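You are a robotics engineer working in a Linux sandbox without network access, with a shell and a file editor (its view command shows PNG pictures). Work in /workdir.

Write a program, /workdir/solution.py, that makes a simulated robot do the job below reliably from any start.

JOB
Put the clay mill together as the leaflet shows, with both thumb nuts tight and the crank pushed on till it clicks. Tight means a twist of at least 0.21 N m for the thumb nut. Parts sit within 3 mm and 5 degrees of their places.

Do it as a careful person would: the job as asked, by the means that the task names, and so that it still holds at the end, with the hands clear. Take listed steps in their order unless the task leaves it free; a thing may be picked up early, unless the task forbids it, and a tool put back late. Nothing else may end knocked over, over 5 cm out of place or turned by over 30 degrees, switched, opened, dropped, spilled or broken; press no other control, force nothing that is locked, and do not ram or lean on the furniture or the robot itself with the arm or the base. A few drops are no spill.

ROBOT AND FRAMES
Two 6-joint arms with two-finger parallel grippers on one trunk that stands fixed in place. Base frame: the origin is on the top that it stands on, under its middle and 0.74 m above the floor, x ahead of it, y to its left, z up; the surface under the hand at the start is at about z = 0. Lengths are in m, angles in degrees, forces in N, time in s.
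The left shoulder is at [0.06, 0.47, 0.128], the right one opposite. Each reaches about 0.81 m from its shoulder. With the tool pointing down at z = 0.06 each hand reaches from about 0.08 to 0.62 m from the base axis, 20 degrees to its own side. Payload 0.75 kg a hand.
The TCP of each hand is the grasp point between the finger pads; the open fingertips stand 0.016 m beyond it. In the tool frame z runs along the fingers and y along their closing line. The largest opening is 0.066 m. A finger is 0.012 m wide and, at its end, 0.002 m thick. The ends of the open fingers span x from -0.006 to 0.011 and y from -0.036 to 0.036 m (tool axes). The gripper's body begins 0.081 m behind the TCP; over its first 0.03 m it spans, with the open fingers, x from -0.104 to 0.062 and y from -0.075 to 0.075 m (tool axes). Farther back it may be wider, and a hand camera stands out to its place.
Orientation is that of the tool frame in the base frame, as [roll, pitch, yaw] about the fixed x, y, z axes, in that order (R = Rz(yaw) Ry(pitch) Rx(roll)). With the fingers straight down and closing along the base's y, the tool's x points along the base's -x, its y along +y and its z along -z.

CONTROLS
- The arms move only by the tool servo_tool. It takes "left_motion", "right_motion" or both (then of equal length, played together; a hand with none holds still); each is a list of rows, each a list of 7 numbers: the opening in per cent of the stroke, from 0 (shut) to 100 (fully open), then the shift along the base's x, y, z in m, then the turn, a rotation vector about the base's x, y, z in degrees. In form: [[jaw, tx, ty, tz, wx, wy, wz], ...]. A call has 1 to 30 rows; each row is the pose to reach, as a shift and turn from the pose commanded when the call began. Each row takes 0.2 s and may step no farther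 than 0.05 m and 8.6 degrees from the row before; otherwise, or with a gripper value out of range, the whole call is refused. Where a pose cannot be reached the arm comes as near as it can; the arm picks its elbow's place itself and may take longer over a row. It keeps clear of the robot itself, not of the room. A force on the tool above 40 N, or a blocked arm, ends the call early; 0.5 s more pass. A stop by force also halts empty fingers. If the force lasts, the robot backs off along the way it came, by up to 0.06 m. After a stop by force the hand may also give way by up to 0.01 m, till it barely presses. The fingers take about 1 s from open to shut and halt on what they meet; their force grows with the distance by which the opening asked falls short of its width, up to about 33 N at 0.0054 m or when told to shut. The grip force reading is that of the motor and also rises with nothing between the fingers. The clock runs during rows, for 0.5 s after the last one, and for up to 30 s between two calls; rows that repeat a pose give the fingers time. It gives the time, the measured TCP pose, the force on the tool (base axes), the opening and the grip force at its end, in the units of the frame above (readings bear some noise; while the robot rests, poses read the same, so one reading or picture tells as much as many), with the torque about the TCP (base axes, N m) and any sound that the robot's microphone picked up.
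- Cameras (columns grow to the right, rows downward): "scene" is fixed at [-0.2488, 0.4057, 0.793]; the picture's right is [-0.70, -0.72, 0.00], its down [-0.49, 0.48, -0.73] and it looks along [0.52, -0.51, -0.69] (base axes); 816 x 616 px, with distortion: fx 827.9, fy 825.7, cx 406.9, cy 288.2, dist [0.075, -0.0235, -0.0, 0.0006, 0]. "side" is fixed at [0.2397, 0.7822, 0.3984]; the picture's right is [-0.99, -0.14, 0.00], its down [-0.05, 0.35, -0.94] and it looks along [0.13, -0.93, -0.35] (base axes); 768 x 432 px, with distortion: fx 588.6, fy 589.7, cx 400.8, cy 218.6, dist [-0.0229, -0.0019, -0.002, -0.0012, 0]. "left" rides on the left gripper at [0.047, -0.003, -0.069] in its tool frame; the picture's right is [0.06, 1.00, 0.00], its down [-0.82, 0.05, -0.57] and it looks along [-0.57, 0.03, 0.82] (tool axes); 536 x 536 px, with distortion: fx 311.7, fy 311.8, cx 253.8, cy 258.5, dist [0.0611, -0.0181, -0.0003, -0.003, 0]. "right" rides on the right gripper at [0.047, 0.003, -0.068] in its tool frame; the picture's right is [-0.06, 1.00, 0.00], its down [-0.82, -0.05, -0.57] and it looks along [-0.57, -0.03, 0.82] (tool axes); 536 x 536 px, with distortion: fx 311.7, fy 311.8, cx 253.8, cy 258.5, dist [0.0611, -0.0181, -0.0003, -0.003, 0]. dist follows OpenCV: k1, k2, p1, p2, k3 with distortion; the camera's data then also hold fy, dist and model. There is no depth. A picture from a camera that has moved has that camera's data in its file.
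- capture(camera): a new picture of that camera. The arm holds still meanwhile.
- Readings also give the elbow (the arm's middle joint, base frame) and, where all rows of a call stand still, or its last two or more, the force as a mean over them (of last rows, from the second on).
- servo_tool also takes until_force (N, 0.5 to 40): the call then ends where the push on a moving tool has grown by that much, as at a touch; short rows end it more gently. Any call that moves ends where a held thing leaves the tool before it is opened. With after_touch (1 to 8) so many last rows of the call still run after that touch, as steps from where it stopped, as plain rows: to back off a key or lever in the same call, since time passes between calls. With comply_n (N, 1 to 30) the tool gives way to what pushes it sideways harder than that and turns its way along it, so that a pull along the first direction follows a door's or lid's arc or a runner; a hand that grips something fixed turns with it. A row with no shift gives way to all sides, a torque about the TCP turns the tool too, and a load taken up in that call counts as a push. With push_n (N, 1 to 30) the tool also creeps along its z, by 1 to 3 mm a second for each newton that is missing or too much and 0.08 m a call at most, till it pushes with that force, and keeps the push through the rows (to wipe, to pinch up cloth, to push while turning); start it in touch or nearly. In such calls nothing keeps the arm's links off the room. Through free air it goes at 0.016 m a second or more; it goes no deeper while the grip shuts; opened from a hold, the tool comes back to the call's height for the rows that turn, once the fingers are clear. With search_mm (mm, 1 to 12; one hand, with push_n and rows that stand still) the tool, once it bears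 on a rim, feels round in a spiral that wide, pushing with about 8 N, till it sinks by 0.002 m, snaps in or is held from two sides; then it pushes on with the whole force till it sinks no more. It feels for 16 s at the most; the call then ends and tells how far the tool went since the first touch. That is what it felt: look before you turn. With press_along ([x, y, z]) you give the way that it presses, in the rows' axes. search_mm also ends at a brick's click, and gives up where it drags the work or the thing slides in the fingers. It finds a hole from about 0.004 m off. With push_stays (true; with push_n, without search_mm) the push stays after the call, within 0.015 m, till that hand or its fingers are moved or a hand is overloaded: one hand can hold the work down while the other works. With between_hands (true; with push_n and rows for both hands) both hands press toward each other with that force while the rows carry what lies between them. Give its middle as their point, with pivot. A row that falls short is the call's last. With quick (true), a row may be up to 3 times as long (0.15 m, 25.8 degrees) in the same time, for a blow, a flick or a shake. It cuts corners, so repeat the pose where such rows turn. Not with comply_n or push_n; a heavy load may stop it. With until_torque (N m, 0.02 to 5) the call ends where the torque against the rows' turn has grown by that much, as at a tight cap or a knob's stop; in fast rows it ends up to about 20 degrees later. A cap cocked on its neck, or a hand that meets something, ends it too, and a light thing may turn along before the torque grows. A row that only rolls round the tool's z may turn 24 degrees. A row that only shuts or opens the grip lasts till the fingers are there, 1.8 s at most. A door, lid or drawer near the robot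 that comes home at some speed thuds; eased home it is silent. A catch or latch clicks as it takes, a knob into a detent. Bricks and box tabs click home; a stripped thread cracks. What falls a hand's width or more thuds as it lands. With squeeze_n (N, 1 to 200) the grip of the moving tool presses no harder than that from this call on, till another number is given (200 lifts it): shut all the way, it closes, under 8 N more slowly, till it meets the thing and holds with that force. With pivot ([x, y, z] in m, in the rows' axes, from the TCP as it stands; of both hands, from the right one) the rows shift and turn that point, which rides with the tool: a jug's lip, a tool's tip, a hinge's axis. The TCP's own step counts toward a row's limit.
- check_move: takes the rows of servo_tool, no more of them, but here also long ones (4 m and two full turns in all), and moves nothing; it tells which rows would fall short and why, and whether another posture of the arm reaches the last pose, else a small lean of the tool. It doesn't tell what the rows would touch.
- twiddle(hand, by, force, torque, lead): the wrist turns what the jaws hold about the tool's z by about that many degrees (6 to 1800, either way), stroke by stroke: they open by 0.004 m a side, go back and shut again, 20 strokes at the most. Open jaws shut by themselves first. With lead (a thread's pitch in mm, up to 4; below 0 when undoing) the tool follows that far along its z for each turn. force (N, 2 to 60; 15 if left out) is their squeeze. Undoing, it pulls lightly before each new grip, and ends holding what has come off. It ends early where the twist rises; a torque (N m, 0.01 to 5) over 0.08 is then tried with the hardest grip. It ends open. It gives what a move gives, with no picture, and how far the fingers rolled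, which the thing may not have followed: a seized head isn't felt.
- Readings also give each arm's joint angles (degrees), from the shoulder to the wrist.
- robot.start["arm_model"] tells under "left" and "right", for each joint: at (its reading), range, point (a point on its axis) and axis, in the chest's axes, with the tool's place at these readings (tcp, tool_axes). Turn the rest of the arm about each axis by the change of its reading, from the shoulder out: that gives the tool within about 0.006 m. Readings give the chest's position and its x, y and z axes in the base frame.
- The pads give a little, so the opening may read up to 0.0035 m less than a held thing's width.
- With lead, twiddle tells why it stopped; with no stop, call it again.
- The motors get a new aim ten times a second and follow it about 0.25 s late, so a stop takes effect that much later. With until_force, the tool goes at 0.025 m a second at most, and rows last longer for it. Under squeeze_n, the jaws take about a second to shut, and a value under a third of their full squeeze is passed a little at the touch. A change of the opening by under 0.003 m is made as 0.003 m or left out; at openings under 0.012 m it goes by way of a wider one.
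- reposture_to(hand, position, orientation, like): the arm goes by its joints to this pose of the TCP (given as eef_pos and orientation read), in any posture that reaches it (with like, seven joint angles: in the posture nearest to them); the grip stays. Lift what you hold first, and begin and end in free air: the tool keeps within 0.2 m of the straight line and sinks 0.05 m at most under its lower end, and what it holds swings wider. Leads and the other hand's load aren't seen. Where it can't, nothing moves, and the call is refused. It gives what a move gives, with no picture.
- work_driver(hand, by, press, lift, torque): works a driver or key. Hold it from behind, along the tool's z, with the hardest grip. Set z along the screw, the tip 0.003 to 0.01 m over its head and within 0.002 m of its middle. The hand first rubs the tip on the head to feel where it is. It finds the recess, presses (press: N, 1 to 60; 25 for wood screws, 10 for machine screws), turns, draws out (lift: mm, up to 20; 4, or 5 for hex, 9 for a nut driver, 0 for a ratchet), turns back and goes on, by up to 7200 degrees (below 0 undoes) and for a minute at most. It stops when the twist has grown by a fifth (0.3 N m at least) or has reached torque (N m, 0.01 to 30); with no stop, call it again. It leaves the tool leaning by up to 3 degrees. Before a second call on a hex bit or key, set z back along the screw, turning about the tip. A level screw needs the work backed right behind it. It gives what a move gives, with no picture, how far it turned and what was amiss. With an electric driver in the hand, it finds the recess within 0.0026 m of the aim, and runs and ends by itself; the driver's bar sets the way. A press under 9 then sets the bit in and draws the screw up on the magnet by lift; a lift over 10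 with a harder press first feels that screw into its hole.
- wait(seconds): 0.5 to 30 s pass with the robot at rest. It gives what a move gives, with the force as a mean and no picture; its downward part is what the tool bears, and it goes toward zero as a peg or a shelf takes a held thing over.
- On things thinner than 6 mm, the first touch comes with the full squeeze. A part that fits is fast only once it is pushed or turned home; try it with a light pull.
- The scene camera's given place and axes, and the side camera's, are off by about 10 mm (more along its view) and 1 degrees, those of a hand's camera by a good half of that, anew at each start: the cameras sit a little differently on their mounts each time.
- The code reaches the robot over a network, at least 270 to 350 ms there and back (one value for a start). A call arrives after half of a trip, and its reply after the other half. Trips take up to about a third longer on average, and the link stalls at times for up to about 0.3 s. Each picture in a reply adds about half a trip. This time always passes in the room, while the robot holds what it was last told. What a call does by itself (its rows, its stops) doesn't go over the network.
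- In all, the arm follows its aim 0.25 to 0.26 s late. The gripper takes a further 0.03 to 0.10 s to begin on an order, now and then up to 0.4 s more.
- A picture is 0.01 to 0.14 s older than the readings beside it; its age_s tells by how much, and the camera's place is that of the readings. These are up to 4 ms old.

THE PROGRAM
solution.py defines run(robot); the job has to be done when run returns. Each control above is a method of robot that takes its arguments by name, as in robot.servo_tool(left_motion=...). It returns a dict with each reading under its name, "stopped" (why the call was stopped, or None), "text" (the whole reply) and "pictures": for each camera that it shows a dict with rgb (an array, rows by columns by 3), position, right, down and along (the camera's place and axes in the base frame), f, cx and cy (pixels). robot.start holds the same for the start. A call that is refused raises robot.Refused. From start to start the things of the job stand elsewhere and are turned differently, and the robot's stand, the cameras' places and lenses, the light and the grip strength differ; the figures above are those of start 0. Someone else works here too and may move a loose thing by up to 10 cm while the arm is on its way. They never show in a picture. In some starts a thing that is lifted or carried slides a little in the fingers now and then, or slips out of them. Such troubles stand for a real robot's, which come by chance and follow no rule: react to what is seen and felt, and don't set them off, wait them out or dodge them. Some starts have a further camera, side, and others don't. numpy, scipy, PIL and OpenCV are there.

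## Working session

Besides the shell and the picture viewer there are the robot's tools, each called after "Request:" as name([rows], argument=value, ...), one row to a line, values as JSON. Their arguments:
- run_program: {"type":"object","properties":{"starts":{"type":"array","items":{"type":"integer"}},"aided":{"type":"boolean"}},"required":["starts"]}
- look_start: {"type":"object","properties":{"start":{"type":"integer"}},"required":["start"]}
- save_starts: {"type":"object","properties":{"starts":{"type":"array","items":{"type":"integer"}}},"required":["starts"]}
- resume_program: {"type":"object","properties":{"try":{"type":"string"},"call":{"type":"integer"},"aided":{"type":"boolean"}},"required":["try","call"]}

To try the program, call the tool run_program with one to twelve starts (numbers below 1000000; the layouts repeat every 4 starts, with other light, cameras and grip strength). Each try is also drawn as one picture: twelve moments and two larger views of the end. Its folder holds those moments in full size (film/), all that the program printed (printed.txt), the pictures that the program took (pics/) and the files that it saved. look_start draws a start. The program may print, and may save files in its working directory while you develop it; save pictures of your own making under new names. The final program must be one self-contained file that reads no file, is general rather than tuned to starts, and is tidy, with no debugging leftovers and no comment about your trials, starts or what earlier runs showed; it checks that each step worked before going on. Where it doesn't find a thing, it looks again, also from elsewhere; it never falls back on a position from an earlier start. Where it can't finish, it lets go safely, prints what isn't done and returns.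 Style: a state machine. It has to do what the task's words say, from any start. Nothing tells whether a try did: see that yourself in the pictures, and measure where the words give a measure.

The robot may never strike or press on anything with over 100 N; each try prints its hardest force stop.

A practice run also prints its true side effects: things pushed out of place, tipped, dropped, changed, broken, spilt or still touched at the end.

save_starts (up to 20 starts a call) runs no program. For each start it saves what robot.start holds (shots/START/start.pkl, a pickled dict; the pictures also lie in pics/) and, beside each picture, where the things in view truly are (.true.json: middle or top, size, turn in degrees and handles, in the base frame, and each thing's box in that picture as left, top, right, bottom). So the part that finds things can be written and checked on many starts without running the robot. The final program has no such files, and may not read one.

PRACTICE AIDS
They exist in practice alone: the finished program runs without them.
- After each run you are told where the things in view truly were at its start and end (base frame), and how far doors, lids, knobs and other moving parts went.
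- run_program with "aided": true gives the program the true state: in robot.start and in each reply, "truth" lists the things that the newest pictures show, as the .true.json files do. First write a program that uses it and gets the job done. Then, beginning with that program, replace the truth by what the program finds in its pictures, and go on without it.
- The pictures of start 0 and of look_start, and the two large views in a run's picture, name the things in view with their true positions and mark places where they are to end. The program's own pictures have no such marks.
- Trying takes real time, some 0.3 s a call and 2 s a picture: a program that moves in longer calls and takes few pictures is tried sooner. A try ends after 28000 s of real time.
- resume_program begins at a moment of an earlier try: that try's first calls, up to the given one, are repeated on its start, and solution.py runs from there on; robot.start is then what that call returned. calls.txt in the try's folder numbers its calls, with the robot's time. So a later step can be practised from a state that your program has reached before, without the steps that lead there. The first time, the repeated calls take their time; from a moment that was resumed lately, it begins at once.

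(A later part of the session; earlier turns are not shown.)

Request:
run_program(starts=[20,21,26,125,134,111,28,29,30,31,32,33], aided=true)

```text
start 20: the program ran to its end; ended at 3506 s after 1382 calls; force stops 0; side effects: none; picture: runs/021_start20/film.png
truly, at the start (base frame, m): brass bearing middle [0.176, 0.042, 0.011], turned -87.0 degrees; middle bearing middle [0.275, 0.046, 0.019], turned -86.0 degrees; top bearing middle [0.222, 0.229, 0.016], turned -65.0 degrees; bridge bar middle [0.407, -0.039, 0.006], turned -61.0 degrees; brass bearing middle [0.252, 0.093, 0.011], turned -103.0 degrees; middle bearing middle [0.202, 0.146, 0.019], turned -111.0 degrees; top bearing middle [0.36, 0.093, 0.016], turned -87.0 degrees; bridge bar middle [0.446, 0.063, 0.006], turned -116.0 degrees; drive roller middle [0.224, -0.4, 0.026], turned 33.0 degrees; top roller middle [0.286, -0.347, 0.026], turned -147.0 degrees; feed guide middle [0.405, -0.466, 0.009], turned -87.0 degrees; thumb nut middle [0.362, 0.146, 0.007], turned -82.0 degrees; thumb nut middle [0.507, 0.219, 0.007], turned -103.0 degrees; crank middle [0.435, -0.275, 0.01], turned 6.0 degrees; roller rest middle [0.252, -0.369, 0.014], turned -57.0 degrees; pegged heart middle [0.284, 0.401, 0.016], turned -92.0 degrees
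truly, at the end (base frame, m): brass bearing middle [0.28, -0.192, 0.061], turned -90.0 degrees; middle bearing middle [0.28, -0.028, 0.091], turned 90.0 degrees; top bearing middle [0.28, -0.028, 0.126], turned 90.0 degrees; bridge bar middle [0.28, -0.192, 0.149], turned -90.0 degrees; brass bearing middle [0.28, -0.028, 0.061], turned -90.0 degrees; middle bearing middle [0.28, -0.192, 0.091], turned 90.0 degrees; top bearing middle [0.28, -0.192, 0.126], turned 90.0 degrees; bridge bar middle [0.279, -0.029, 0.149], turned 90.0 degrees; drive roller middle [0.28, -0.12, 0.072], turned 0.0 degrees; top roller middle [0.28, -0.111, 0.11], turned 180.0 degrees; feed guide middle [0.233, -0.11, 0.094], turned -90.0 degrees; thumb nut middle [0.258, -0.192, 0.162], turned 52.0 degrees; thumb nut middle [0.258, -0.028, 0.162], turned 110.0 degrees; crank middle [0.28, -0.244, 0.049], turned 179.0 degrees; pegged heart middle [0.284, 0.401, 0.016], turned -92.0 degrees; pegged bear middle [0.23, 0.401, 0.016], turned -84.0 degrees
Setback at bridge bar (left), in SET_DOWN: the left arm stopped on its way: stopped in row 7 (left hand): the held thing left the tool; the commanded pose is now the measured one
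Setback at bridge bar (left), in GRASP: the left arm stopped on its way: stopped in row 11 (left hand): the held thing left the tool; the commanded pose is now the measured one
The clay mill is put together.
calls 1382 time 3505.9 cpu 217

start 21: the program ran to its end; ended at 3770 s after 1546 calls; force stops 0; side effects: none; picture: runs/021_start21/film.png
truly, at the start (base frame, m): brass bearing middle [0.15, 0.116, 0.011], turned -64.0 degrees; middle bearing middle [0.221, 0.222, 0.019], turned -113.0 degrees; top bearing middle [0.286, 0.373, 0.016], turned -80.0 degrees; bridge bar middle [0.412, 0.181, 0.006], turned -65.0 degrees; brass bearing middle [0.279, 0.148, 0.011], turned -116.0 degrees; middle bearing middle [0.296, 0.226, 0.019], turned -101.0 degrees; top bearing middle [0.226, 0.311, 0.016], turned -86.0 degrees; bridge bar middle [0.379, 0.242, 0.006], turned -78.0 degrees; drive roller middle [0.199, -0.317, 0.026], turned -14.0 degrees; top roller middle [0.28, -0.327, 0.026], turned 166.0 degrees; feed guide middle [0.447, -0.34, 0.009], turned -85.0 degrees; thumb nut middle [0.345, 0.298, 0.007], turned -67.0 degrees; thumb nut middle [0.432, 0.317, 0.007], turned -96.0 degrees; crank middle [0.435, -0.129, 0.01], turned -12.0 degrees; pegged star middle [0.343, 0.501, 0.016], turned -97.0 degrees; minute hand middle [0.446, 0.48, 0.006], turned -90.0 degrees
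truly, at the end (base frame, m): brass bearing middle [0.28, -0.092, 0.061], turned -90.0 degrees; middle bearing middle [0.28, 0.072, 0.091], turned 90.0 degrees; top bearing middle [0.28, -0.092, 0.126], turned 90.0 degrees; bridge bar middle [0.279, 0.072, 0.149], turned 90.0 degrees; brass bearing middle [0.28, 0.072, 0.061], turned -90.0 degrees; middle bearing middle [0.28, -0.092, 0.091], turned 90.0 degrees; top bearing middle [0.28, 0.072, 0.126], turned -90.0 degrees; bridge bar middle [0.279, -0.092, 0.149], turned 90.0 degrees; drive roller middle [0.28, -0.02, 0.072], turned 0.0 degrees; top roller middle [0.28, -0.01, 0.11], turned 0.0 degrees; feed guide middle [0.233, -0.011, 0.094], turned -91.0 degrees; thumb nut middle [0.258, -0.092, 0.162], turned 149.0 degrees; thumb nut middle [0.258, 0.072, 0.162], turned 27.0 degrees; crank middle [0.28, -0.144, 0.049], turned 4.0 degrees; pegged heart middle [0.284, 0.501, 0.016], turned -92.0 degrees; pegged bear middle [0.23, 0.501, 0.016], turned -84.0 degrees
Setback at brass bearing (left), in GRASP: the left arm stopped on its way: stopped in row 9 (left hand): the held thing left the tool; the commanded pose is now the measured one
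Setback at brass bearing (left), in GRASP: the left arm stopped on its way: stopped in row 6 (left hand): the held thing left the tool; the commanded pose is now the measured one
Setback at middle bearing (right), in GRASP: the right arm stopped on its way: stopped in row 11 (right hand): the held thing left the tool; the commanded pose is now the measured one
Setback at bridge bar (left), in GRASP: the left arm stopped on its way: stopped in row 11 (left hand): the held thing left the tool; the commanded pose is now the measured one
Setback at bridge bar (left), in GRASP: the left arm stopped on its way: stopped in row 9 (left hand): the held thing left the tool; the commanded pose is now the measured one
Setback at bridge bar (left), in GRASP: the left arm stopped on its way: stopped in row 6 (left hand): the held thing left the tool; the commanded pose is now the measured one
The clay mill is put together.
calls 1546 time 3770.3 cpu 239

start 26: the program ran to its end; ended at 4019 s after 1536 calls; force stops 0; side effects: none; picture: runs/021_start26/film.png
truly, at the start (base frame, m): brass bearing middle [0.114, 0.137, 0.011], turned -129.0 degrees; middle bearing middle [0.307, 0.167, 0.019], turned -103.0 degrees; top bearing middle [0.165, 0.321, 0.016], turned -93.0 degrees; bridge bar middle [0.419, 0.072, 0.006], turned -55.0 degrees; brass bearing middle [0.192, 0.131, 0.011], turned -111.0 degrees; middle bearing middle [0.211, 0.235, 0.019], turned -104.0 degrees; top bearing middle [0.296, 0.31, 0.016], turned -94.0 degrees; bridge bar middle [0.382, 0.236, 0.006], turned -61.0 degrees; drive roller middle [0.119, -0.24, 0.026], turned 5.0 degrees; top roller middle [0.199, -0.222, 0.026], turned -175.0 degrees; feed guide middle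 [0.44, -0.34, 0.009], turned -60.0 degrees; thumb nut middle [0.46, 0.203, 0.007], turned -88.0 degrees; thumb nut middle [0.362, 0.369, 0.007], turned -123.0 degrees; crank middle [0.501, -0.158, 0.01], turned 1.0 degrees; pegged star middle [0.343, 0.501, 0.016], turned -97.0 degrees; pegged heart middle [0.284, 0.501, 0.016], turned -92.0 degrees
truly, at the end (base frame, m): brass bearing middle [0.28, -0.092, 0.061], turned 90.0 degrees; middle bearing middle [0.28, 0.072, 0.091], turned -90.0 degrees; top bearing middle [0.28, 0.072, 0.126], turned -90.0 degrees; bridge bar middle [0.279, 0.072, 0.149], turned -90.0 degrees; brass bearing middle [0.28, 0.072, 0.061], turned -90.0 degrees; middle bearing middle [0.28, -0.092, 0.091], turned 90.0 degrees; top bearing middle [0.28, -0.092, 0.126], turned 90.0 degrees; bridge bar middle [0.279, -0.093, 0.149], turned 90.0 degrees; drive roller middle [0.28, -0.02, 0.072], turned 0.0 degrees; top roller middle [0.28, -0.01, 0.11], turned 180.0 degrees; feed guide middle [0.233, -0.01, 0.094], turned -89.0 degrees; thumb nut middle [0.258, 0.072, 0.162], turned 54.0 degrees; thumb nut middle [0.258, -0.092, 0.162], turned -33.0 degrees; crank middle [0.28, -0.144, 0.049], turned 165.0 degrees; pegged heart middle [0.284, 0.501, 0.016], turned -92.0 degrees; pegged bear middle [0.23, 0.501, 0.016], turned -84.0 degrees
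Setback at feed guide, in INSERT: it doesn't go into its seat
The clay mill is put together.
calls 1536 time 4019.3 cpu 162

start 125: the program ran to its end; ended at 3955 s after 1532 calls; force stops 0; side effects: none; picture: runs/021_start125/film.png
truly, at the start (base frame, m): brass bearing middle [0.15, 0.116, 0.011], turned -64.0 degrees; middle bearing middle [0.221, 0.222, 0.019], turned -113.0 degrees; top bearing middle [0.286, 0.373, 0.016], turned -80.0 degrees; bridge bar middle [0.412, 0.182, 0.006], turned -65.0 degrees; brass bearing middle [0.279, 0.148, 0.011], turned -116.0 degrees; middle bearing middle [0.296, 0.226, 0.019], turned -101.0 degrees; top bearing middle [0.226, 0.311, 0.016], turned -86.0 degrees; bridge bar middle [0.379, 0.242, 0.006], turned -78.0 degrees; drive roller middle [0.199, -0.317, 0.026], turned -14.0 degrees; top roller middle [0.281, -0.327, 0.026], turned 166.0 degrees; feed guide middle [0.447, -0.34, 0.009], turned -85.0 degrees; thumb nut middle [0.345, 0.298, 0.007], turned -67.0 degrees; thumb nut middle [0.432, 0.317, 0.007], turned -96.0 degrees; crank middle [0.436, -0.129, 0.01], turned -12.0 degrees; pegged star middle [0.343, 0.501, 0.016], turned -97.0 degrees; pegged heart middle [0.284, 0.501, 0.016], turned -92.0 degrees
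truly, at the end (base frame, m): brass bearing middle [0.28, -0.092, 0.061], turned -90.0 degrees; middle bearing middle [0.28, -0.092, 0.091], turned 90.0 degrees; top bearing middle [0.28, -0.092, 0.126], turned 90.0 degrees; bridge bar middle [0.28, 0.072, 0.149], turned -90.0 degrees; brass bearing middle [0.28, 0.072, 0.061], turned -90.0 degrees; middle bearing middle [0.28, 0.072, 0.091], turned -90.0 degrees; top bearing middle [0.28, 0.072, 0.126], turned -90.0 degrees; bridge bar middle [0.279, -0.092, 0.149], turned 90.0 degrees; drive roller middle [0.28, -0.02, 0.072], turned 0.0 degrees; top roller middle [0.281, -0.011, 0.11], turned -180.0 degrees; feed guide middle [0.233, -0.01, 0.094], turned 90.0 degrees; thumb nut middle [0.258, -0.092, 0.162], turned 27.0 degrees; thumb nut middle [0.258, 0.072, 0.162], turned 32.0 degrees; crank middle [0.279, -0.144, 0.049], turned 180.0 degrees; pegged heart middle [0.284, 0.501, 0.016], turned -92.0 degrees; pegged bear middle [0.23, 0.501, 0.016], turned -84.0 degrees
Setback at middle bearing (right), in SET_DOWN: the left arm stopped on its way: stopped in row 6 (left hand): the held thing left the tool; the commanded pose is now the measured one
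Setback at bridge bar (left), in INSERT: it doesn't go into its seat
Setback at feed guide, in INSERT: it doesn't go into its seat
The clay mill is put together.
calls 1532 time 3954.9 cpu 217

start 134: the program ran to its end; ended at 4709 s after 1877 calls; force stops 2, the hardest at 62 N; side effects: none; picture: runs/021_start134/film.png
truly, at the start (base frame, m): brass bearing middle [0.114, 0.137, 0.011], turned -129.0 degrees; middle bearing middle [0.307, 0.167, 0.019], turned -103.0 degrees; top bearing middle [0.165, 0.321, 0.016], turned -93.0 degrees; bridge bar middle [0.419, 0.072, 0.006], turned -55.0 degrees; brass bearing middle [0.192, 0.131, 0.011], turned -111.0 degrees; middle bearing middle [0.211, 0.235, 0.019], turned -104.0 degrees; top bearing middle [0.296, 0.31, 0.016], turned -94.0 degrees; bridge bar middle [0.382, 0.236, 0.006], turned -61.0 degrees; drive roller middle [0.119, -0.24, 0.026], turned 5.0 degrees; top roller middle [0.199, -0.222, 0.026], turned -175.0 degrees; feed guide middle [0.44, -0.34, 0.009], turned -60.0 degrees; thumb nut middle [0.46, 0.203, 0.007], turned -88.0 degrees; thumb nut middle [0.362, 0.369, 0.007], turned -123.0 degrees; crank middle [0.501, -0.158, 0.01], turned 1.0 degrees; pegged star middle [0.343, 0.501, 0.016], turned -97.0 degrees; minute hand middle [0.446, 0.48, 0.006], turned -90.0 degrees
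truly, at the end (base frame, m): brass bearing middle [0.28, -0.092, 0.061], turned -90.0 degrees; middle bearing middle [0.28, 0.072, 0.091], turned -90.0 degrees; top bearing middle [0.28, -0.092, 0.126], turned 90.0 degrees; bridge bar middle [0.279, 0.072, 0.149], turned -89.0 degrees; brass bearing middle [0.28, 0.072, 0.061], turned 90.0 degrees; middle bearing middle [0.28, -0.092, 0.091], turned 90.0 degrees; top bearing middle [0.28, 0.072, 0.126], turned -90.0 degrees; bridge bar middle [0.279, -0.093, 0.149], turned 90.0 degrees; drive roller middle [0.28, -0.02, 0.072], turned 0.0 degrees; top roller middle [0.28, -0.009, 0.11], turned 180.0 degrees; feed guide middle [0.233, -0.01, 0.094], turned -91.0 degrees; thumb nut middle [0.258, 0.072, 0.162], turned 63.0 degrees; thumb nut middle [0.258, -0.092, 0.162], turned -14.0 degrees; crank middle [0.28, -0.144, 0.049], turned 179.0 degrees; pegged heart middle [0.284, 0.501, 0.016], turned -92.0 degrees; pegged bear middle [0.23, 0.501, 0.016], turned -84.0 degrees
Setback at brass bearing (right), in GRASP: it doesn't lie where it was seen
Setback at brass bearing (right), in SET_DOWN: the right arm stopped on its way: stopped in row 9 (right hand): the held thing left the tool; the commanded pose is now the measured one
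Setback at brass bearing (left), in SET_DOWN: something is in the way of putting it down
Setback at top bearing (right), in SURVEY: the left arm stopped on its way: stopped in row 4 (left hand): the force on the tool passed its limit at 43 N (the readings are from after the stop); the commanded pose is now the measured one
Setback at top bearing (right), in SET_DOWN: the left arm stopped on its way: stopped in row 5 (left hand): the force on the tool changed by as much as was asked; the commanded pose now lies on the row's line, as far along as the tool got
Setback at top bearing (right), in SET_DOWN: the left arm stopped on its way: stopped in row 6 (left hand): the force on the tool changed by as much as was asked; the commanded pose now lies on the row's line, as far along as the tool got
Setback at top bearing (left), in SURVEY: the left arm stopped on its way: stopped in row 7 (left hand): the force on the tool passed its limit at 62 N (the readings are from after the stop); the commanded pose is now the measured one
Setback at top bearing (left), in SURVEY: it isn't to be seen
The clay mill is put together.
calls 1877 time 4708.4 cpu 473

start 111: the program ran to its end; ended at 2900 s after 1086 calls; force stops 0; side effects: none; picture: runs/021_start111/film.png
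truly, at the start (base frame, m): brass bearing middle [0.123, 0.081, 0.011], turned -116.0 degrees; middle bearing middle [0.22, 0.206, 0.019], turned -116.0 degrees; top bearing middle [0.154, 0.226, 0.016], turned -86.0 degrees; bridge bar middle [0.364, 0.189, 0.006], turned -66.0 degrees; brass bearing middle [0.288, 0.176, 0.011], turned -85.0 degrees; middle bearing middle [0.304, 0.248, 0.019], turned -115.0 degrees; top bearing middle [0.243, 0.344, 0.016], turned -102.0 degrees; bridge bar middle [0.404, 0.267, 0.006], turned -99.0 degrees; drive roller middle [0.246, -0.313, 0.026], turned 1.0 degrees; top roller middle [0.327, -0.302, 0.026], turned -179.0 degrees; feed guide middle [0.401, -0.322, 0.009], turned -89.0 degrees; thumb nut middle [0.458, 0.193, 0.007], turned -81.0 degrees; thumb nut middle [0.474, 0.25, 0.007], turned -59.0 degrees; crank middle [0.454, -0.153, 0.01], turned 20.0 degrees; roller rest middle [0.286, -0.302, 0.014], turned -89.0 degrees; header sign middle [0.225, -0.695, 0.044], turned 0.0 degrees
truly, at the end (base frame, m): brass bearing middle [0.28, -0.092, 0.061], turned 90.0 degrees; middle bearing middle [0.28, 0.072, 0.091], turned -90.0 degrees; top bearing middle [0.28, 0.072, 0.126], turned -90.0 degrees; bridge bar middle [0.279, 0.073, 0.149], turned -90.0 degrees; brass bearing middle [0.28, 0.072, 0.061], turned -90.0 degrees; middle bearing middle [0.28, -0.092, 0.091], turned 90.0 degrees; top bearing middle [0.28, -0.092, 0.126], turned 91.0 degrees; bridge bar middle [0.279, -0.092, 0.149], turned 90.0 degrees; drive roller middle [0.28, -0.021, 0.072], turned 0.0 degrees; top roller middle [0.28, -0.01, 0.11], turned -180.0 degrees; feed guide middle [0.232, -0.016, 0.103], turned -91.0 degrees; thumb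 nut middle [0.258, -0.092, 0.162], turned 5.0 degrees; thumb nut middle [0.258, 0.072, 0.162], turned -168.0 degrees; crank middle [0.454, -0.153, 0.01], turned 20.0 degrees; pegged heart middle [0.284, 0.501, 0.016], turned -92.0 degrees; pegged bear middle [0.23, 0.501, 0.016], turned -84.0 degrees
Setback at feed guide, in INSERT: it doesn't go into its seat
Setback at feed guide, in SET_DOWN: there is no place to put it
Setback at feed guide, in SET_DOWN: there is no place to put it
Setback at feed guide, in SET_DOWN: there is no place to put it
Setback at feed guide, in SET_DOWN: there is no place to put it
Setback at feed guide, in SET_DOWN: there is no place to put it
Setback at feed guide, in SET_DOWN: there is no place to put it
Setback at feed guide, in SET_DOWN: there is no place to put it
Setback at feed guide, in SET_DOWN: there is no place to put it
Setback at feed guide, in SET_DOWN: there is no place to put it
Setback at feed guide, in SET_DOWN: there is no place to put it
Setback at feed guide, in SET_DOWN: there is no place to put it
Setback at feed guide, in SET_DOWN: there is no place to put it
Not done: feed guide, crank
calls 1086 time 2899.4 cpu 226

start 28: the program ran to its end; ended at 3109 s after 1793 calls; force stops 0; side effects: none; picture: runs/021_start28/film.png
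truly, at the start (base frame, m): brass bearing middle [0.176, 0.042, 0.011], turned -87.0 degrees; middle bearing middle [0.275, 0.046, 0.019], turned -86.0 degrees; top bearing middle [0.222, 0.229, 0.016], turned -65.0 degrees; bridge bar middle [0.407, -0.039, 0.006], turned -61.0 degrees; brass bearing middle [0.252, 0.093, 0.011], turned -103.0 degrees; middle bearing middle [0.202, 0.146, 0.019], turned -111.0 degrees; top bearing middle [0.36, 0.093, 0.016], turned -87.0 degrees; bridge bar middle [0.446, 0.063, 0.006], turned -116.0 degrees; drive roller middle [0.224, -0.4, 0.026], turned 33.0 degrees; top roller middle [0.286, -0.347, 0.026], turned -147.0 degrees; feed guide middle [0.405, -0.466, 0.009], turned -87.0 degrees; thumb nut middle [0.362, 0.146, 0.007], turned -82.0 degrees; thumb nut middle [0.507, 0.219, 0.007], turned -103.0 degrees; crank middle [0.435, -0.275, 0.01], turned 6.0 degrees; roller rest middle [0.252, -0.369, 0.014], turned -57.0 degrees; pegged heart middle [0.284, 0.401, 0.016], turned -92.0 degrees
truly, at the end (base frame, m): brass bearing middle [0.28, -0.192, 0.061], turned -90.0 degrees; middle bearing middle [0.28, -0.028, 0.091], turned 90.0 degrees; top bearing middle [0.222, 0.229, 0.016], turned -65.0 degrees; bridge bar middle [0.407, -0.039, 0.006], turned -61.0 degrees; brass bearing middle [0.28, -0.028, 0.061], turned 90.0 degrees; middle bearing middle [0.28, -0.192, 0.091], turned 90.0 degrees; top bearing middle [0.36, 0.093, 0.016], turned -87.0 degrees; bridge bar middle [0.446, 0.063, 0.006], turned -116.0 degrees; drive roller middle [0.28, -0.122, 0.072], turned 0.0 degrees; top roller middle [0.283, -0.349, 0.026], turned 33.0 degrees; feed guide middle [0.405, -0.466, 0.009], turned -87.0 degrees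; thumb nut middle [0.362, 0.146, 0.007], turned -82.0 degrees; thumb nut middle [0.507, 0.219, 0.007], turned -103.0 degrees; crank middle [0.435, -0.275, 0.01], turned 6.0 degrees; pegged heart middle [0.284, 0.401, 0.016], turned -92.0 degrees; pegged heart middle [0.284, 0.457, 0.016], turned -93.0 degrees
Not done: top roller, top bearing (right), top bearing (left), bridge bar (right), bridge bar (left), thumb nut (right), thumb nut (left), feed guide, crank
calls 1793 time 3109.2 cpu 382

start 29: the program ran to its end; ended at 3155 s after 1203 calls; force stops 0; side effects: none; picture: runs/021_start29/film.png
truly, at the start (base frame, m): brass bearing middle [0.15, 0.116, 0.011], turned -64.0 degrees; middle bearing middle [0.221, 0.222, 0.019], turned -113.0 degrees; top bearing middle [0.286, 0.373, 0.016], turned -80.0 degrees; bridge bar middle [0.412, 0.182, 0.006], turned -65.0 degrees; brass bearing middle [0.279, 0.148, 0.011], turned -116.0 degrees; middle bearing middle [0.296, 0.226, 0.019], turned -101.0 degrees; top bearing middle [0.226, 0.311, 0.016], turned -86.0 degrees; bridge bar middle [0.379, 0.242, 0.006], turned -78.0 degrees; drive roller middle [0.199, -0.317, 0.026], turned -14.0 degrees; top roller middle [0.281, -0.327, 0.026], turned 166.0 degrees; feed guide middle [0.447, -0.34, 0.009], turned -85.0 degrees; thumb nut middle [0.345, 0.298, 0.007], turned -67.0 degrees; thumb nut middle [0.432, 0.317, 0.007], turned -96.0 degrees; crank middle [0.436, -0.129, 0.01], turned -12.0 degrees; roller rest middle [0.241, -0.317, 0.014], turned -104.0 degrees; header sign middle [0.225, -0.695, 0.044], turned 0.0 degrees
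truly, at the end (base frame, m): brass bearing middle [0.28, -0.092, 0.061], turned -90.0 degrees; middle bearing middle [0.28, -0.092, 0.091], turned 90.0 degrees; top bearing middle [0.28, -0.092, 0.126], turned 90.0 degrees; bridge bar middle [0.279, 0.072, 0.149], turned -90.0 degrees; brass bearing middle [0.28, 0.072, 0.061], turned -90.0 degrees; middle bearing middle [0.28, 0.072, 0.091], turned -90.0 degrees; top bearing middle [0.28, 0.072, 0.126], turned 90.0 degrees; bridge bar middle [0.28, -0.092, 0.149], turned 90.0 degrees; drive roller middle [0.28, -0.02, 0.072], turned 0.0 degrees; top roller middle [0.28, -0.011, 0.11], turned 180.0 degrees; feed guide middle [0.233, -0.01, 0.094], turned -90.0 degrees; thumb nut middle [0.258, -0.092, 0.162], turned 111.0 degrees; thumb nut middle [0.258, 0.072, 0.162], turned 42.0 degrees; crank middle [0.279, -0.144, 0.049], turned 179.0 degrees; pegged heart middle [0.284, 0.501, 0.016], turned -92.0 degrees; pegged bear middle [0.23, 0.501, 0.016], turned -84.0 degrees
Setback at top bearing (right), in GRASP: it doesn't lie where it was seen
The clay mill is put together.
calls 1203 time 3154.5 cpu 180

start 30: the program ran to its end; ended at 3512 s after 1381 calls; force stops 0; side effects: none; picture: runs/021_start30/film.png
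truly, at the start (base frame, m): brass bearing middle [0.114, 0.137, 0.011], turned -129.0 degrees; middle bearing middle [0.307, 0.167, 0.019], turned -103.0 degrees; top bearing middle [0.165, 0.321, 0.016], turned -93.0 degrees; bridge bar middle [0.419, 0.072, 0.006], turned -55.0 degrees; brass bearing middle [0.192, 0.131, 0.011], turned -111.0 degrees; middle bearing middle [0.211, 0.235, 0.019], turned -104.0 degrees; top bearing middle [0.296, 0.31, 0.016], turned -94.0 degrees; bridge bar middle [0.382, 0.236, 0.006], turned -61.0 degrees; drive roller middle [0.119, -0.24, 0.026], turned 5.0 degrees; top roller middle [0.199, -0.222, 0.026], turned -175.0 degrees; feed guide middle [0.44, -0.34, 0.009], turned -60.0 degrees; thumb nut middle [0.46, 0.203, 0.007], turned -88.0 degrees; thumb nut middle [0.362, 0.369, 0.007], turned -123.0 degrees; crank middle [0.501, -0.158, 0.01], turned 1.0 degrees; pegged star middle [0.343, 0.501, 0.016], turned -97.0 degrees; pegged heart middle [0.284, 0.501, 0.016], turned -92.0 degrees
truly, at the end (base frame, m): brass bearing middle [0.28, -0.092, 0.061], turned 90.0 degrees; middle bearing middle [0.28, 0.072, 0.091], turned -90.0 degrees; top bearing middle [0.28, 0.072, 0.126], turned -90.0 degrees; bridge bar middle [0.279, 0.073, 0.149], turned -90.0 degrees; brass bearing middle [0.28, 0.072, 0.061], turned 90.0 degrees; middle bearing middle [0.28, -0.092, 0.091], turned 90.0 degrees; top bearing middle [0.28, -0.092, 0.126], turned 90.0 degrees; bridge bar middle [0.279, -0.093, 0.149], turned 90.0 degrees; drive roller middle [0.281, -0.02, 0.072], turned 0.0 degrees; top roller middle [0.281, -0.011, 0.11], turned -180.0 degrees; feed guide middle [0.233, -0.01, 0.094], turned -90.0 degrees; thumb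 nut middle [0.258, 0.072, 0.162], turned 68.0 degrees; thumb nut middle [0.258, -0.092, 0.162], turned -64.0 degrees; crank middle [0.28, -0.144, 0.049], turned 178.0 degrees; pegged heart middle [0.284, 0.501, 0.016], turned -92.0 degrees; pegged bear middle [0.23, 0.501, 0.016], turned -84.0 degrees
Setback at brass bearing (left), in SET_DOWN: something is in the way of putting it down
Setback at middle bearing (right), in GRASP: it doesn't lie where it was seen
Setback at middle bearing (right), in GRASP: the right arm stopped on its way: stopped in row 7 (right hand): the held thing left the tool; the commanded pose is now the measured one
The clay mill is put together.
calls 1381 time 3511.8 cpu 191

start 31: the program ran to its end; ended at 3071 s after 1203 calls; force stops 0; side effects: none; picture: runs/021_start31/film.png
truly, at the start (base frame, m): brass bearing middle [0.123, 0.081, 0.011], turned -116.0 degrees; middle bearing middle [0.22, 0.206, 0.019], turned -116.0 degrees; top bearing middle [0.154, 0.226, 0.016], turned -86.0 degrees; bridge bar middle [0.364, 0.188, 0.006], turned -66.0 degrees; brass bearing middle [0.288, 0.176, 0.011], turned -85.0 degrees; middle bearing middle [0.304, 0.248, 0.019], turned -115.0 degrees; top bearing middle [0.243, 0.343, 0.016], turned -102.0 degrees; bridge bar middle [0.404, 0.266, 0.006], turned -99.0 degrees; drive roller middle [0.246, -0.313, 0.026], turned 1.0 degrees; top roller middle [0.327, -0.302, 0.026], turned -179.0 degrees; feed guide middle [0.401, -0.322, 0.009], turned -89.0 degrees; thumb nut middle [0.459, 0.193, 0.007], turned -81.0 degrees; thumb nut middle [0.474, 0.25, 0.007], turned -59.0 degrees; crank middle [0.454, -0.153, 0.01], turned 20.0 degrees; roller rest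 middle [0.286, -0.302, 0.014], turned -89.0 degrees; pegged heart middle [0.284, 0.501, 0.016], turned -92.0 degrees
truly, at the end (base frame, m): brass bearing middle [0.28, -0.092, 0.061], turned 90.0 degrees; middle bearing middle [0.28, 0.072, 0.091], turned -90.0 degrees; top bearing middle [0.28, 0.072, 0.126], turned -90.0 degrees; bridge bar middle [0.28, 0.071, 0.149], turned -90.0 degrees; brass bearing middle [0.28, 0.072, 0.061], turned -90.0 degrees; middle bearing middle [0.28, -0.092, 0.091], turned 90.0 degrees; top bearing middle [0.28, -0.092, 0.126], turned 90.0 degrees; bridge bar middle [0.279, -0.093, 0.149], turned 90.0 degrees; drive roller middle [0.28, -0.02, 0.072], turned 0.0 degrees; top roller middle [0.28, -0.011, 0.11], turned 0.0 degrees; feed guide middle [0.233, -0.01, 0.094], turned -90.0 degrees; thumb nut middle [0.258, -0.092, 0.162], turned 73.0 degrees; thumb nut middle [0.258, 0.072, 0.162], turned -163.0 degrees; crank middle [0.28, -0.144, 0.049], turned 4.0 degrees; pegged heart middle [0.284, 0.501, 0.016], turned -92.0 degrees; pegged bear middle [0.23, 0.501, 0.016], turned -84.0 degrees
The clay mill is put together.
calls 1203 time 3071.2 cpu 129

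start 32: the program ran to its end; ended at 3288 s after 1323 calls; force stops 0; side effects: none; picture: runs/021_start32/film.png
truly, at the start (base frame, m): brass bearing middle [0.176, 0.042, 0.011], turned -87.0 degrees; middle bearing middle [0.275, 0.046, 0.019], turned -86.0 degrees; top bearing middle [0.222, 0.229, 0.016], turned -65.0 degrees; bridge bar middle [0.407, -0.039, 0.006], turned -61.0 degrees; brass bearing middle [0.252, 0.093, 0.011], turned -103.0 degrees; middle bearing middle [0.202, 0.146, 0.019], turned -111.0 degrees; top bearing middle [0.36, 0.093, 0.016], turned -87.0 degrees; bridge bar middle [0.446, 0.063, 0.006], turned -116.0 degrees; drive roller middle [0.224, -0.4, 0.026], turned 33.0 degrees; top roller middle [0.286, -0.347, 0.026], turned -147.0 degrees; feed guide middle [0.405, -0.466, 0.009], turned -87.0 degrees; thumb nut middle [0.362, 0.146, 0.007], turned -82.0 degrees; thumb nut middle [0.507, 0.219, 0.007], turned -103.0 degrees; crank middle [0.435, -0.275, 0.01], turned 6.0 degrees; roller rest middle [0.252, -0.369, 0.014], turned -57.0 degrees; pegged star middle [0.343, 0.401, 0.016], turned -97.0 degrees
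truly, at the end (base frame, m): brass bearing middle [0.28, -0.192, 0.061], turned -90.0 degrees; middle bearing middle [0.28, -0.028, 0.091], turned 90.0 degrees; top bearing middle [0.28, -0.028, 0.126], turned 90.0 degrees; bridge bar middle [0.279, -0.193, 0.149], turned -90.0 degrees; brass bearing middle [0.28, -0.028, 0.061], turned -90.0 degrees; middle bearing middle [0.28, -0.192, 0.091], turned 90.0 degrees; top bearing middle [0.28, -0.192, 0.126], turned 90.0 degrees; bridge bar middle [0.28, -0.029, 0.149], turned 90.0 degrees; drive roller middle [0.28, -0.12, 0.072], turned 0.0 degrees; top roller middle [0.28, -0.111, 0.11], turned 180.0 degrees; feed guide middle [0.233, -0.11, 0.094], turned -90.0 degrees; thumb nut middle [0.258, -0.192, 0.162], turned 50.0 degrees; thumb nut middle [0.258, -0.028, 0.162], turned 120.0 degrees; crank middle [0.28, -0.244, 0.049], turned 178.0 degrees; pegged heart middle [0.284, 0.401, 0.016], turned -92.0 degrees; pegged star middle [0.343, 0.401, 0.016], turned -97.0 degrees
The clay mill is put together.
calls 1323 time 3288.0 cpu 168

start 33: the program ran to its end; ended at 2842 s after 1153 calls; force stops 0; side effects: none; picture: runs/021_start33/film.png
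truly, at the start (base frame, m): brass bearing middle [0.15, 0.116, 0.011], turned -64.0 degrees; middle bearing middle [0.221, 0.222, 0.019], turned -113.0 degrees; top bearing middle [0.286, 0.373, 0.016], turned -80.0 degrees; bridge bar middle [0.412, 0.182, 0.006], turned -65.0 degrees; brass bearing middle [0.279, 0.148, 0.011], turned -116.0 degrees; middle bearing middle [0.296, 0.226, 0.019], turned -101.0 degrees; top bearing middle [0.226, 0.311, 0.016], turned -86.0 degrees; bridge bar middle [0.379, 0.242, 0.006], turned -78.0 degrees; drive roller middle [0.199, -0.317, 0.026], turned -14.0 degrees; top roller middle [0.281, -0.327, 0.026], turned 166.0 degrees; feed guide middle [0.447, -0.34, 0.009], turned -85.0 degrees; thumb nut middle [0.345, 0.298, 0.007], turned -67.0 degrees; thumb nut middle [0.432, 0.317, 0.007], turned -96.0 degrees; crank middle [0.436, -0.129, 0.01], turned -12.0 degrees; pegged star middle [0.343, 0.501, 0.016], turned -97.0 degrees; pegged heart middle [0.284, 0.501, 0.016], turned -92.0 degrees
truly, at the end (base frame, m): brass bearing middle [0.28, -0.092, 0.061], turned -90.0 degrees; middle bearing middle [0.28, -0.092, 0.091], turned 90.0 degrees; top bearing middle [0.28, -0.092, 0.126], turned 90.0 degrees; bridge bar middle [0.279, 0.073, 0.149], turned -90.0 degrees; brass bearing middle [0.28, 0.072, 0.061], turned -90.0 degrees; middle bearing middle [0.28, 0.072, 0.091], turned -90.0 degrees; top bearing middle [0.28, 0.072, 0.126], turned -90.0 degrees; bridge bar middle [0.28, -0.092, 0.149], turned 90.0 degrees; drive roller middle [0.28, -0.02, 0.072], turned 0.0 degrees; top roller middle [0.28, -0.011, 0.11], turned 0.0 degrees; feed guide middle [0.233, -0.01, 0.094], turned -90.0 degrees; thumb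 nut middle [0.258, -0.092, 0.162], turned 39.0 degrees; thumb nut middle [0.258, 0.072, 0.162], turned 30.0 degrees; crank middle [0.28, -0.144, 0.049], turned 179.0 degrees; pegged heart middle [0.284, 0.501, 0.016], turned -92.0 degrees; pegged bear middle [0.23, 0.501, 0.016], turned -84.0 degrees
The clay mill is put together.
calls 1153 time 2841.4 cpu 133
```

```bash
cd /workdir && grep -n "top roller" runs/021_start28/debug.txt | head -5; awk '/CHOOSE.*top roller/{f=1} f' runs/021_start28/debug.txt | cut -c1-220 | head -50
```

```text
148:CHOOSE n=510 t=1247 top roller right
150:APPROACH n=511 t=1247 top roller right
152:SURVEY n=520 t=1264 top roller right
164:CHOOSE n=553 t=1310 top roller right
166:APPROACH n=554 t=1310 top roller right
CHOOSE n=510 t=1247 top roller right
  chose 0.1s right [ 292. -347.   26.] ease 34.75 lean 20.0 yaw -56 w 36 spot []
APPROACH n=511 t=1247 top roller right
  again 577_right SURVEY [ 292.39 -346.52   26.  ] 33.52 score 0.17
SURVEY n=520 t=1264 top roller right
   !!check right hand would fall short: row 5, 6 (row 5: joint 6 at its end (1 is at the shoulder); short by 0.001 m and 102.0 degrees; another posture of the arm reaches the last pose)
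   !!check right hand would fall short: row 5, 6 (row 5: joint 6 at its end (1 is at the shoulder); short by 0.003 m and 87.0 degrees; another posture of the arm reaches the last pose)
   !!check right hand would fall short: row 5, 6 (row 5: joint 6 at its end (1 is at the shoulder); short by 0.003 m and 100.0 degrees; another posture of the arm reaches the last pose)
   !!check right hand would fall short: row 5, 6 (row 5: joint 6 at its end (1 is at the shoulder); short by 0.004 m and 84.0 degrees; another posture of the arm reaches the last pose)
   !!check right hand would fall short: row 5, 6 (row 5: joint 6 at its end (1 is at the shoulder); short by 0.002 m and 104.0 degrees; another posture of the arm reaches the last pose)
   !!check right hand would fall short: row 5, 6 (row 5: joint 6 at its end (1 is at the shoulder); short by 0.002 m and 91.0 degrees; another posture of the arm reaches the last pose)
   !!check right hand would fall short: row 5, 6 (row 5: joint 6 at its end (1 is at the shoulder); short by 0.003 m and 102.0 degrees; another posture of the arm reaches the last pose)
   !!check right hand would fall short: row 5, 6 (row 5: joint 6 at its end (1 is at the shoulder); short by 0.003 m and 89.0 degrees; another posture of the arm reaches the last pose)
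   !!check right hand would fall short: row 5, 6 (row 5: joint 6 at its end (1 is at the shoulder); short by 0.005 m and 100.0 degrees; another posture of the arm reaches the last pose)
   !!check right hand would fall short: row 5, 6 (row 5: joint 6 at its end (1 is at the shoulder); short by 0.004 m and 86.0 degrees; another posture of the arm reaches the last pose)
  examine 2s 611_right top roll [ 290. -349.   26.] 33 0.88 -> top roll [ 289. -348.   26.] 33 0.80
CHOOSE n=553 t=1310 top roller right
  chose 0.1s right [ 289. -348.   26.] ease 34.75 lean 20.0 yaw -57 w 36 spot []
APPROACH n=554 t=1310 top roller right
  again 616_right SURVEY [ 288.75 -347.95   26.  ] 33.49 score 0.17
SURVEY n=558 t=1318 top roller right
   !!check right hand would fall short: row 5, 6 (row 5: joint 6 at its end (1 is at the shoulder); short by 0.001 m and 102.0 degrees; another posture of the arm reaches the last pose)
   !!check right hand would fall short: row 5, 6 (row 5: joint 6 at its end (1 is at the shoulder); short by 0.003 m and 87.0 degrees; another posture of the arm reaches the last pose)
   !!check right hand would fall short: row 5, 6 (row 5: joint 6 at its end (1 is at the shoulder); short by 0.003 m and 100.0 degrees; another posture of the arm reaches the last pose)
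   !!check right hand would fall short: row 5, 6 (row 5: joint 6 at its end (1 is at the shoulder); short by 0.004 m and 84.0 degrees; another posture of the arm reaches the last pose)
   !!check right hand would fall short: row 5, 6 (row 5: joint 6 at its end (1 is at the shoulder); short by 0.002 m and 104.0 degrees; another posture of the arm reaches the last pose)
   !!check right hand would fall short: row 5, 6 (row 5: joint 6 at its end (1 is at the shoulder); short by 0.002 m and 91.0 degrees; another posture of the arm reaches the last pose)
   !!check right hand would fall short: row 5, 6 (row 5: joint 6 at its end (1 is at the shoulder); short by 0.003 m and 102.0 degrees; another posture of the arm reaches the last pose)
   !!check right hand would fall short: row 5, 6 (row 5: joint 6 at its end (1 is at the shoulder); short by 0.002 m and 89.0 degrees; another posture of the arm reaches the last pose)
   !!check right hand would fall short: row 5, 6 (row 5: joint 6 at its end (1 is at the shoulder); short by 0.005 m and 101.0 degrees; another posture of the arm reaches the last pose)
   !!check right hand would fall short: row 5, 6 (row 5: joint 6 at its end (1 is at the shoulder); short by 0.004 m and 86.0 degrees; another posture of the arm reaches the last pose)
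  examine 2s 649_right top roll [ 290. -349.   26.] 33 0.88 -> top roll [ 288. -348.   26.] 33 0.80
CHOOSE n=591 t=1365 top roller right
  chose 0.1s right [ 288. -348.   26.] ease 34.75 lean 20.0 yaw -56 w 36 spot []
APPROACH n=592 t=1365 top roller right
  again 655_right SURVEY [ 288.47 -347.99   26.  ] 33.5 score 0.17
SURVEY n=596 t=1374 top roller right
   !!check right hand would fall short: row 5, 6 (row 5: joint 6 at its end (1 is at the shoulder); short by 0.002 m and 101.0 degrees; another posture of the arm reaches the last pose)
   !!check right hand would fall short: row 5, 6 (row 5: joint 6 at its end (1 is at the shoulder); short by 0.004 m and 86.0 degrees; another posture of the arm reaches the last pose)
   !!check right hand would fall short: row 5, 6 (row 5: joint 6 at its end (1 is at the shoulder); short by 0.003 m and 99.0 degrees; another posture of the arm reaches the last pose)
   !!check right hand would fall short: row 5, 6 (row 5: joint 6 at its end (1 is at the shoulder); short by 0.004 m and 82.0 degrees; another posture of the arm reaches the last pose)
   !!check right hand would fall short: row 5, 6 (row 5: joint 6 at its end (1 is at the shoulder); short by 0.002 m and 104.0 degrees; another posture of the arm reaches the last pose)
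   !!check right hand would fall short: row 5, 6 (row 5: joint 6 at its end (1 is at the shoulder); short by 0.002 m and 91.0 degrees; another posture of the arm reaches the last pose)
   !!check right hand would fall short: row 5, 6 (row 5: joint 6 at its end (1 is at the shoulder); short by 0.003 m and 102.0 degrees; another posture of the arm reaches the last pose)
   !!check right hand would fall short: row 5, 6 (row 5: joint 6 at its end (1 is at the shoulder); short by 0.002 m and 89.0 degrees; another posture of the arm reaches the last pose)
   !!check right hand would fall short: row 5, 6 (row 5: joint 6 at its end (1 is at the shoulder); short by 0.005 m and 100.0 degrees; another posture of the arm reaches the last pose)
   !!check right hand would fall short: row 5, 6 (row 5: joint 6 at its end (1 is at the shoulder); short by 0.004 m and 86.0 degrees; another posture of the arm reaches the last pose)
  examine 2s 689_right top roll [ 289. -349.   26.] 33 0.89 -> top roll [ 289. -348.   26.] 33 0.80
CHOOSE n=630 t=1421 top roller right
  chose 0.1s right [ 289. -348.   26.] ease 34.75 lean 20.0 yaw -57 w 36 spot []
```

```bash
cd /workdir && awk '/CHOOSE.*feed guide/{f=1} f' runs/021_start111/debug.txt | cut -c1-220 | head -90; cat st1.py; python st1.py 021
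```

```text
CHOOSE n=974 t=2514 feed guide left
  chose 0.1s right [ 403. -322.    9.] ease 32.35 lean 23.0 yaw 1 w 3 spot []
APPROACH n=978 t=2524 feed guide right
  again 1049_right GRASP [ 405.02 -323.1     9.  ] 0.39 score 0.82
GRASP n=981 t=2530 feed guide right
  there 1051_right [ 404.69 -322.94    9.  ] 0.56 support 0.93
  hold 1060_right 0.63 0.38 open 2.1 [-2.08 -2.21 -2.98  0.25 -1.15 -0.14]
CARRY n=991 t=2555 feed guide right
  hold 1066_right 0.69 0.38 open 2.1 [-3.88 -2.37 -2.03  0.7   0.95  0.11]
  sight 0.8 0.32 frame [ 0.98 -0.37  0.09 -0.   -0.01  0.01] off [-18.62   0.6   32.12  -0.04   2.19  -0.79]
INSERT n=998 t=2572 feed guide right
  hold 1068_right 0.66 0.38 open 2.1 [-4.07 -2.29 -1.71  0.47  0.94  0.1 ]
  sight 0.83 0.26 frame [ 1.09 -0.45  0.2   0.02  0.01 -0.03] off [-20.61  -1.02  17.6   -0.34   0.1    0.22]
  lined [0. 0.] [-0.5   0.8  13.63  0.12 -0.15  0.1 ] [-1.3  0.   7.3]
  feed to 3.8 -> 13.7 n 1008 [-0.56 -1.03 13.7   0.75 -0.18 -0.03] F [-2.3  0.   4.7]
  hold 1080_right 0.65 0.38 open 2.1 [-4.67 -2.19 -2.19 -0.4   0.54  0.4 ]
  sight 0.77 0.25 frame [ 1.44 -0.48  0.28  0.06  0.05 -0.03] off [-0.67 -2.26 14.06  1.09 -0.56  0.35]
  lined [0. 0.] [-0.31 -0.27 13.15  0.03  0.04 -0.16] [-4.  -3.8  5.6]
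  feed to 3.8 -> 13.47 n 1021 [-1.1   0.01 13.47  0.76 -0.3   0.65] F [-0.4  5.9  5.7]
  hold 1093_right 0.63 0.38 open 2.1 [-4.41 -2.14 -2.62 -0.38  0.5   0.32]
  sight 0.77 0.25 frame [ 1.52 -0.65  0.33  0.06  0.04 -0.02] off [-1.61 -1.45 13.59  0.19 -0.29  1.08]
  lined [1. 0.] [-0.49  0.62 13.79  0.17  0.11 -0.22] [-7.6 -4.5  5.9]
  feed to 3.8 -> 14.12 n 1031 [-2.27  2.07 14.12  0.81 -0.12  0.55] F [-1.8  5.4  4.1]
  hold 1104_right 0.63 0.38 open 2.1 [-4.13 -2.18 -2.99  0.04  0.5   0.38]
  sight 0.76 0.25 frame [ 1.32 -0.3   0.24  0.06  0.03 -0.02] off [-1.94  1.21 14.01  0.   -0.14  1.08]
  lined [-1.  0.] [-1.22 -0.57 13.44 -0.37  0.11  0.19] [-7.5  1.5  3.7]
  feed to 3.8 -> 13.99 n 1042 [ 0.71 -0.94 13.99  0.06 -0.19 -0.42] F [ 1.  -1.3  3.9]
  hold 1115_right 0.63 0.37 open 2.1 [-3.9  -2.14 -3.31 -0.02  0.4   0.23]
  sight 0.76 0.25 frame [ 1.63 -0.46  0.29  0.06  0.04 -0.01] off [-1.28 -1.4  13.98 -0.29 -0.33  0.23]
  lined [0. 1.] [-1.25  1.45 14.59  0.44  0.18 -0.22] [-10.5  -5.3   6.3]
  feed to 3.8 -> 14.9 n 1052 [-1.43  1.95 14.91  1.08 -0.06  0.25] F [-2.2  1.8  6.2]
  hold 1125_right 0.63 0.37 open 2.1 [-3.61 -2.12 -3.69  0.18  0.34  0.21]
  sight 0.74 0.26 frame [ 1.42 -0.29  0.28  0.07  0.04 -0.04] off [-2.72  1.73 14.78  0.05 -0.08  1.25]
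  lined [ 0. -1.] [-1.57  0.44 14.63  0.33  0.01 -0.  ] [-11.9   1.6   7.5]
  feed to 3.8 -> 15.14 n 1062 [-1.55  1.16 15.15  1.07 -0.03  0.3 ] F [-2.6 -0.2  4.9]
PRINT Setback at feed guide, in INSERT: it doesn't go into its seat
RECOVER n=1064 t=2765 feed guide right
SET_DOWN n=1067 t=2771 feed guide right
PRINT Setback at feed guide, in SET_DOWN: there is no place to put it
RECOVER n=1067 t=2771 feed guide right
SET_DOWN n=1068 t=2786 feed guide right
PRINT Setback at feed guide, in SET_DOWN: there is no place to put it
RECOVER n=1068 t=2786 feed guide right
SET_DOWN n=1069 t=2799 feed guide right
PRINT Setback at feed guide, in SET_DOWN: there is no place to put it
RECOVER n=1069 t=2799 feed guide right
SET_DOWN n=1070 t=2805 feed guide right
PRINT Setback at feed guide, in SET_DOWN: there is no place to put it
RECOVER n=1070 t=2805 feed guide right
SET_DOWN n=1071 t=2818 feed guide right
PRINT Setback at feed guide, in SET_DOWN: there is no place to put it
RECOVER n=1071 t=2818 feed guide right
SET_DOWN n=1072 t=2829 feed guide right
PRINT Setback at feed guide, in SET_DOWN: there is no place to put it
RECOVER n=1072 t=2829 feed guide right
SET_DOWN n=1073 t=2833 feed guide right
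PRINT Setback at feed guide, in SET_DOWN: there is no place to put it
RECOVER n=1073 t=2833 feed guide right
SET_DOWN n=1074 t=2844 feed guide right
PRINT Setback at feed guide, in SET_DOWN: there is no place to put it
RECOVER n=1074 t=2844 feed guide right
SET_DOWN n=1075 t=2854 feed guide right
PRINT Setback at feed guide, in SET_DOWN: there is no place to put it
RECOVER n=1075 t=2854 feed guide right
SET_DOWN n=1076 t=2858 feed guide right
PRINT Setback at feed guide, in SET_DOWN: there is no place to put it
RECOVER n=1076 t=2858 feed guide right
SET_DOWN n=1077 t=2868 feed guide right
PRINT Setback at feed guide, in SET_DOWN: there is no place to put it
RECOVER n=1077 t=2868 feed guide right
SET_DOWN n=1078 t=2878 feed guide right
PRINT Setback at feed guide, in SET_DOWN: there is no place to put it
FINISH n=1078 t=2878 feed guide right
   !![1080 servo_tool] ["stopped in row 5 (right hand): the force on the tool changed by as much as was asked; the commanded pose now lies on the row's line, as far along as the tool got"]
PRINT Not done: feed guide, crank
PRINT calls 1086 time 2899.4 cpu 226
import re,sys,collections
for run in sys.argv[1:]:
    out=[];name=None
    for line in open('runs/%s/debug.txt'%run):
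        m=re.match(r'(INSERT|TIGHTEN|STRAIGHTEN|CLICK) n=\d+ t=\d+ (.*) (left|right)$',line.strip())
        if m:
            w=m[2].split();tag=w[0][:2]+w[1][0] if len(w)>1 else 'cr'
            if m[1]=='INSERT': out.append([tag,0,0,''])
            elif m[1]=='TIGHTEN': out[-1][2]+=1
            else: out[-1][3]+=m[1][0]
        if line.startswith('  lined'): out[-1][1]+=1
    print(run,' '.join('%s%d%s%s'%(t,a,'/%d'%b if b else '',c) for t,a,b,c in out))Traceback (most recent call last):
  File "/workdir/st1.py", line 4, in <module>
    for line in open('runs/%s/debug.txt'%run):
                ~~~~^^^^^^^^^^^^^^^^^^^^^^^^^
FileNotFoundError: [Errno 2] No such file or directory: 'runs/021/debug.txt'
```

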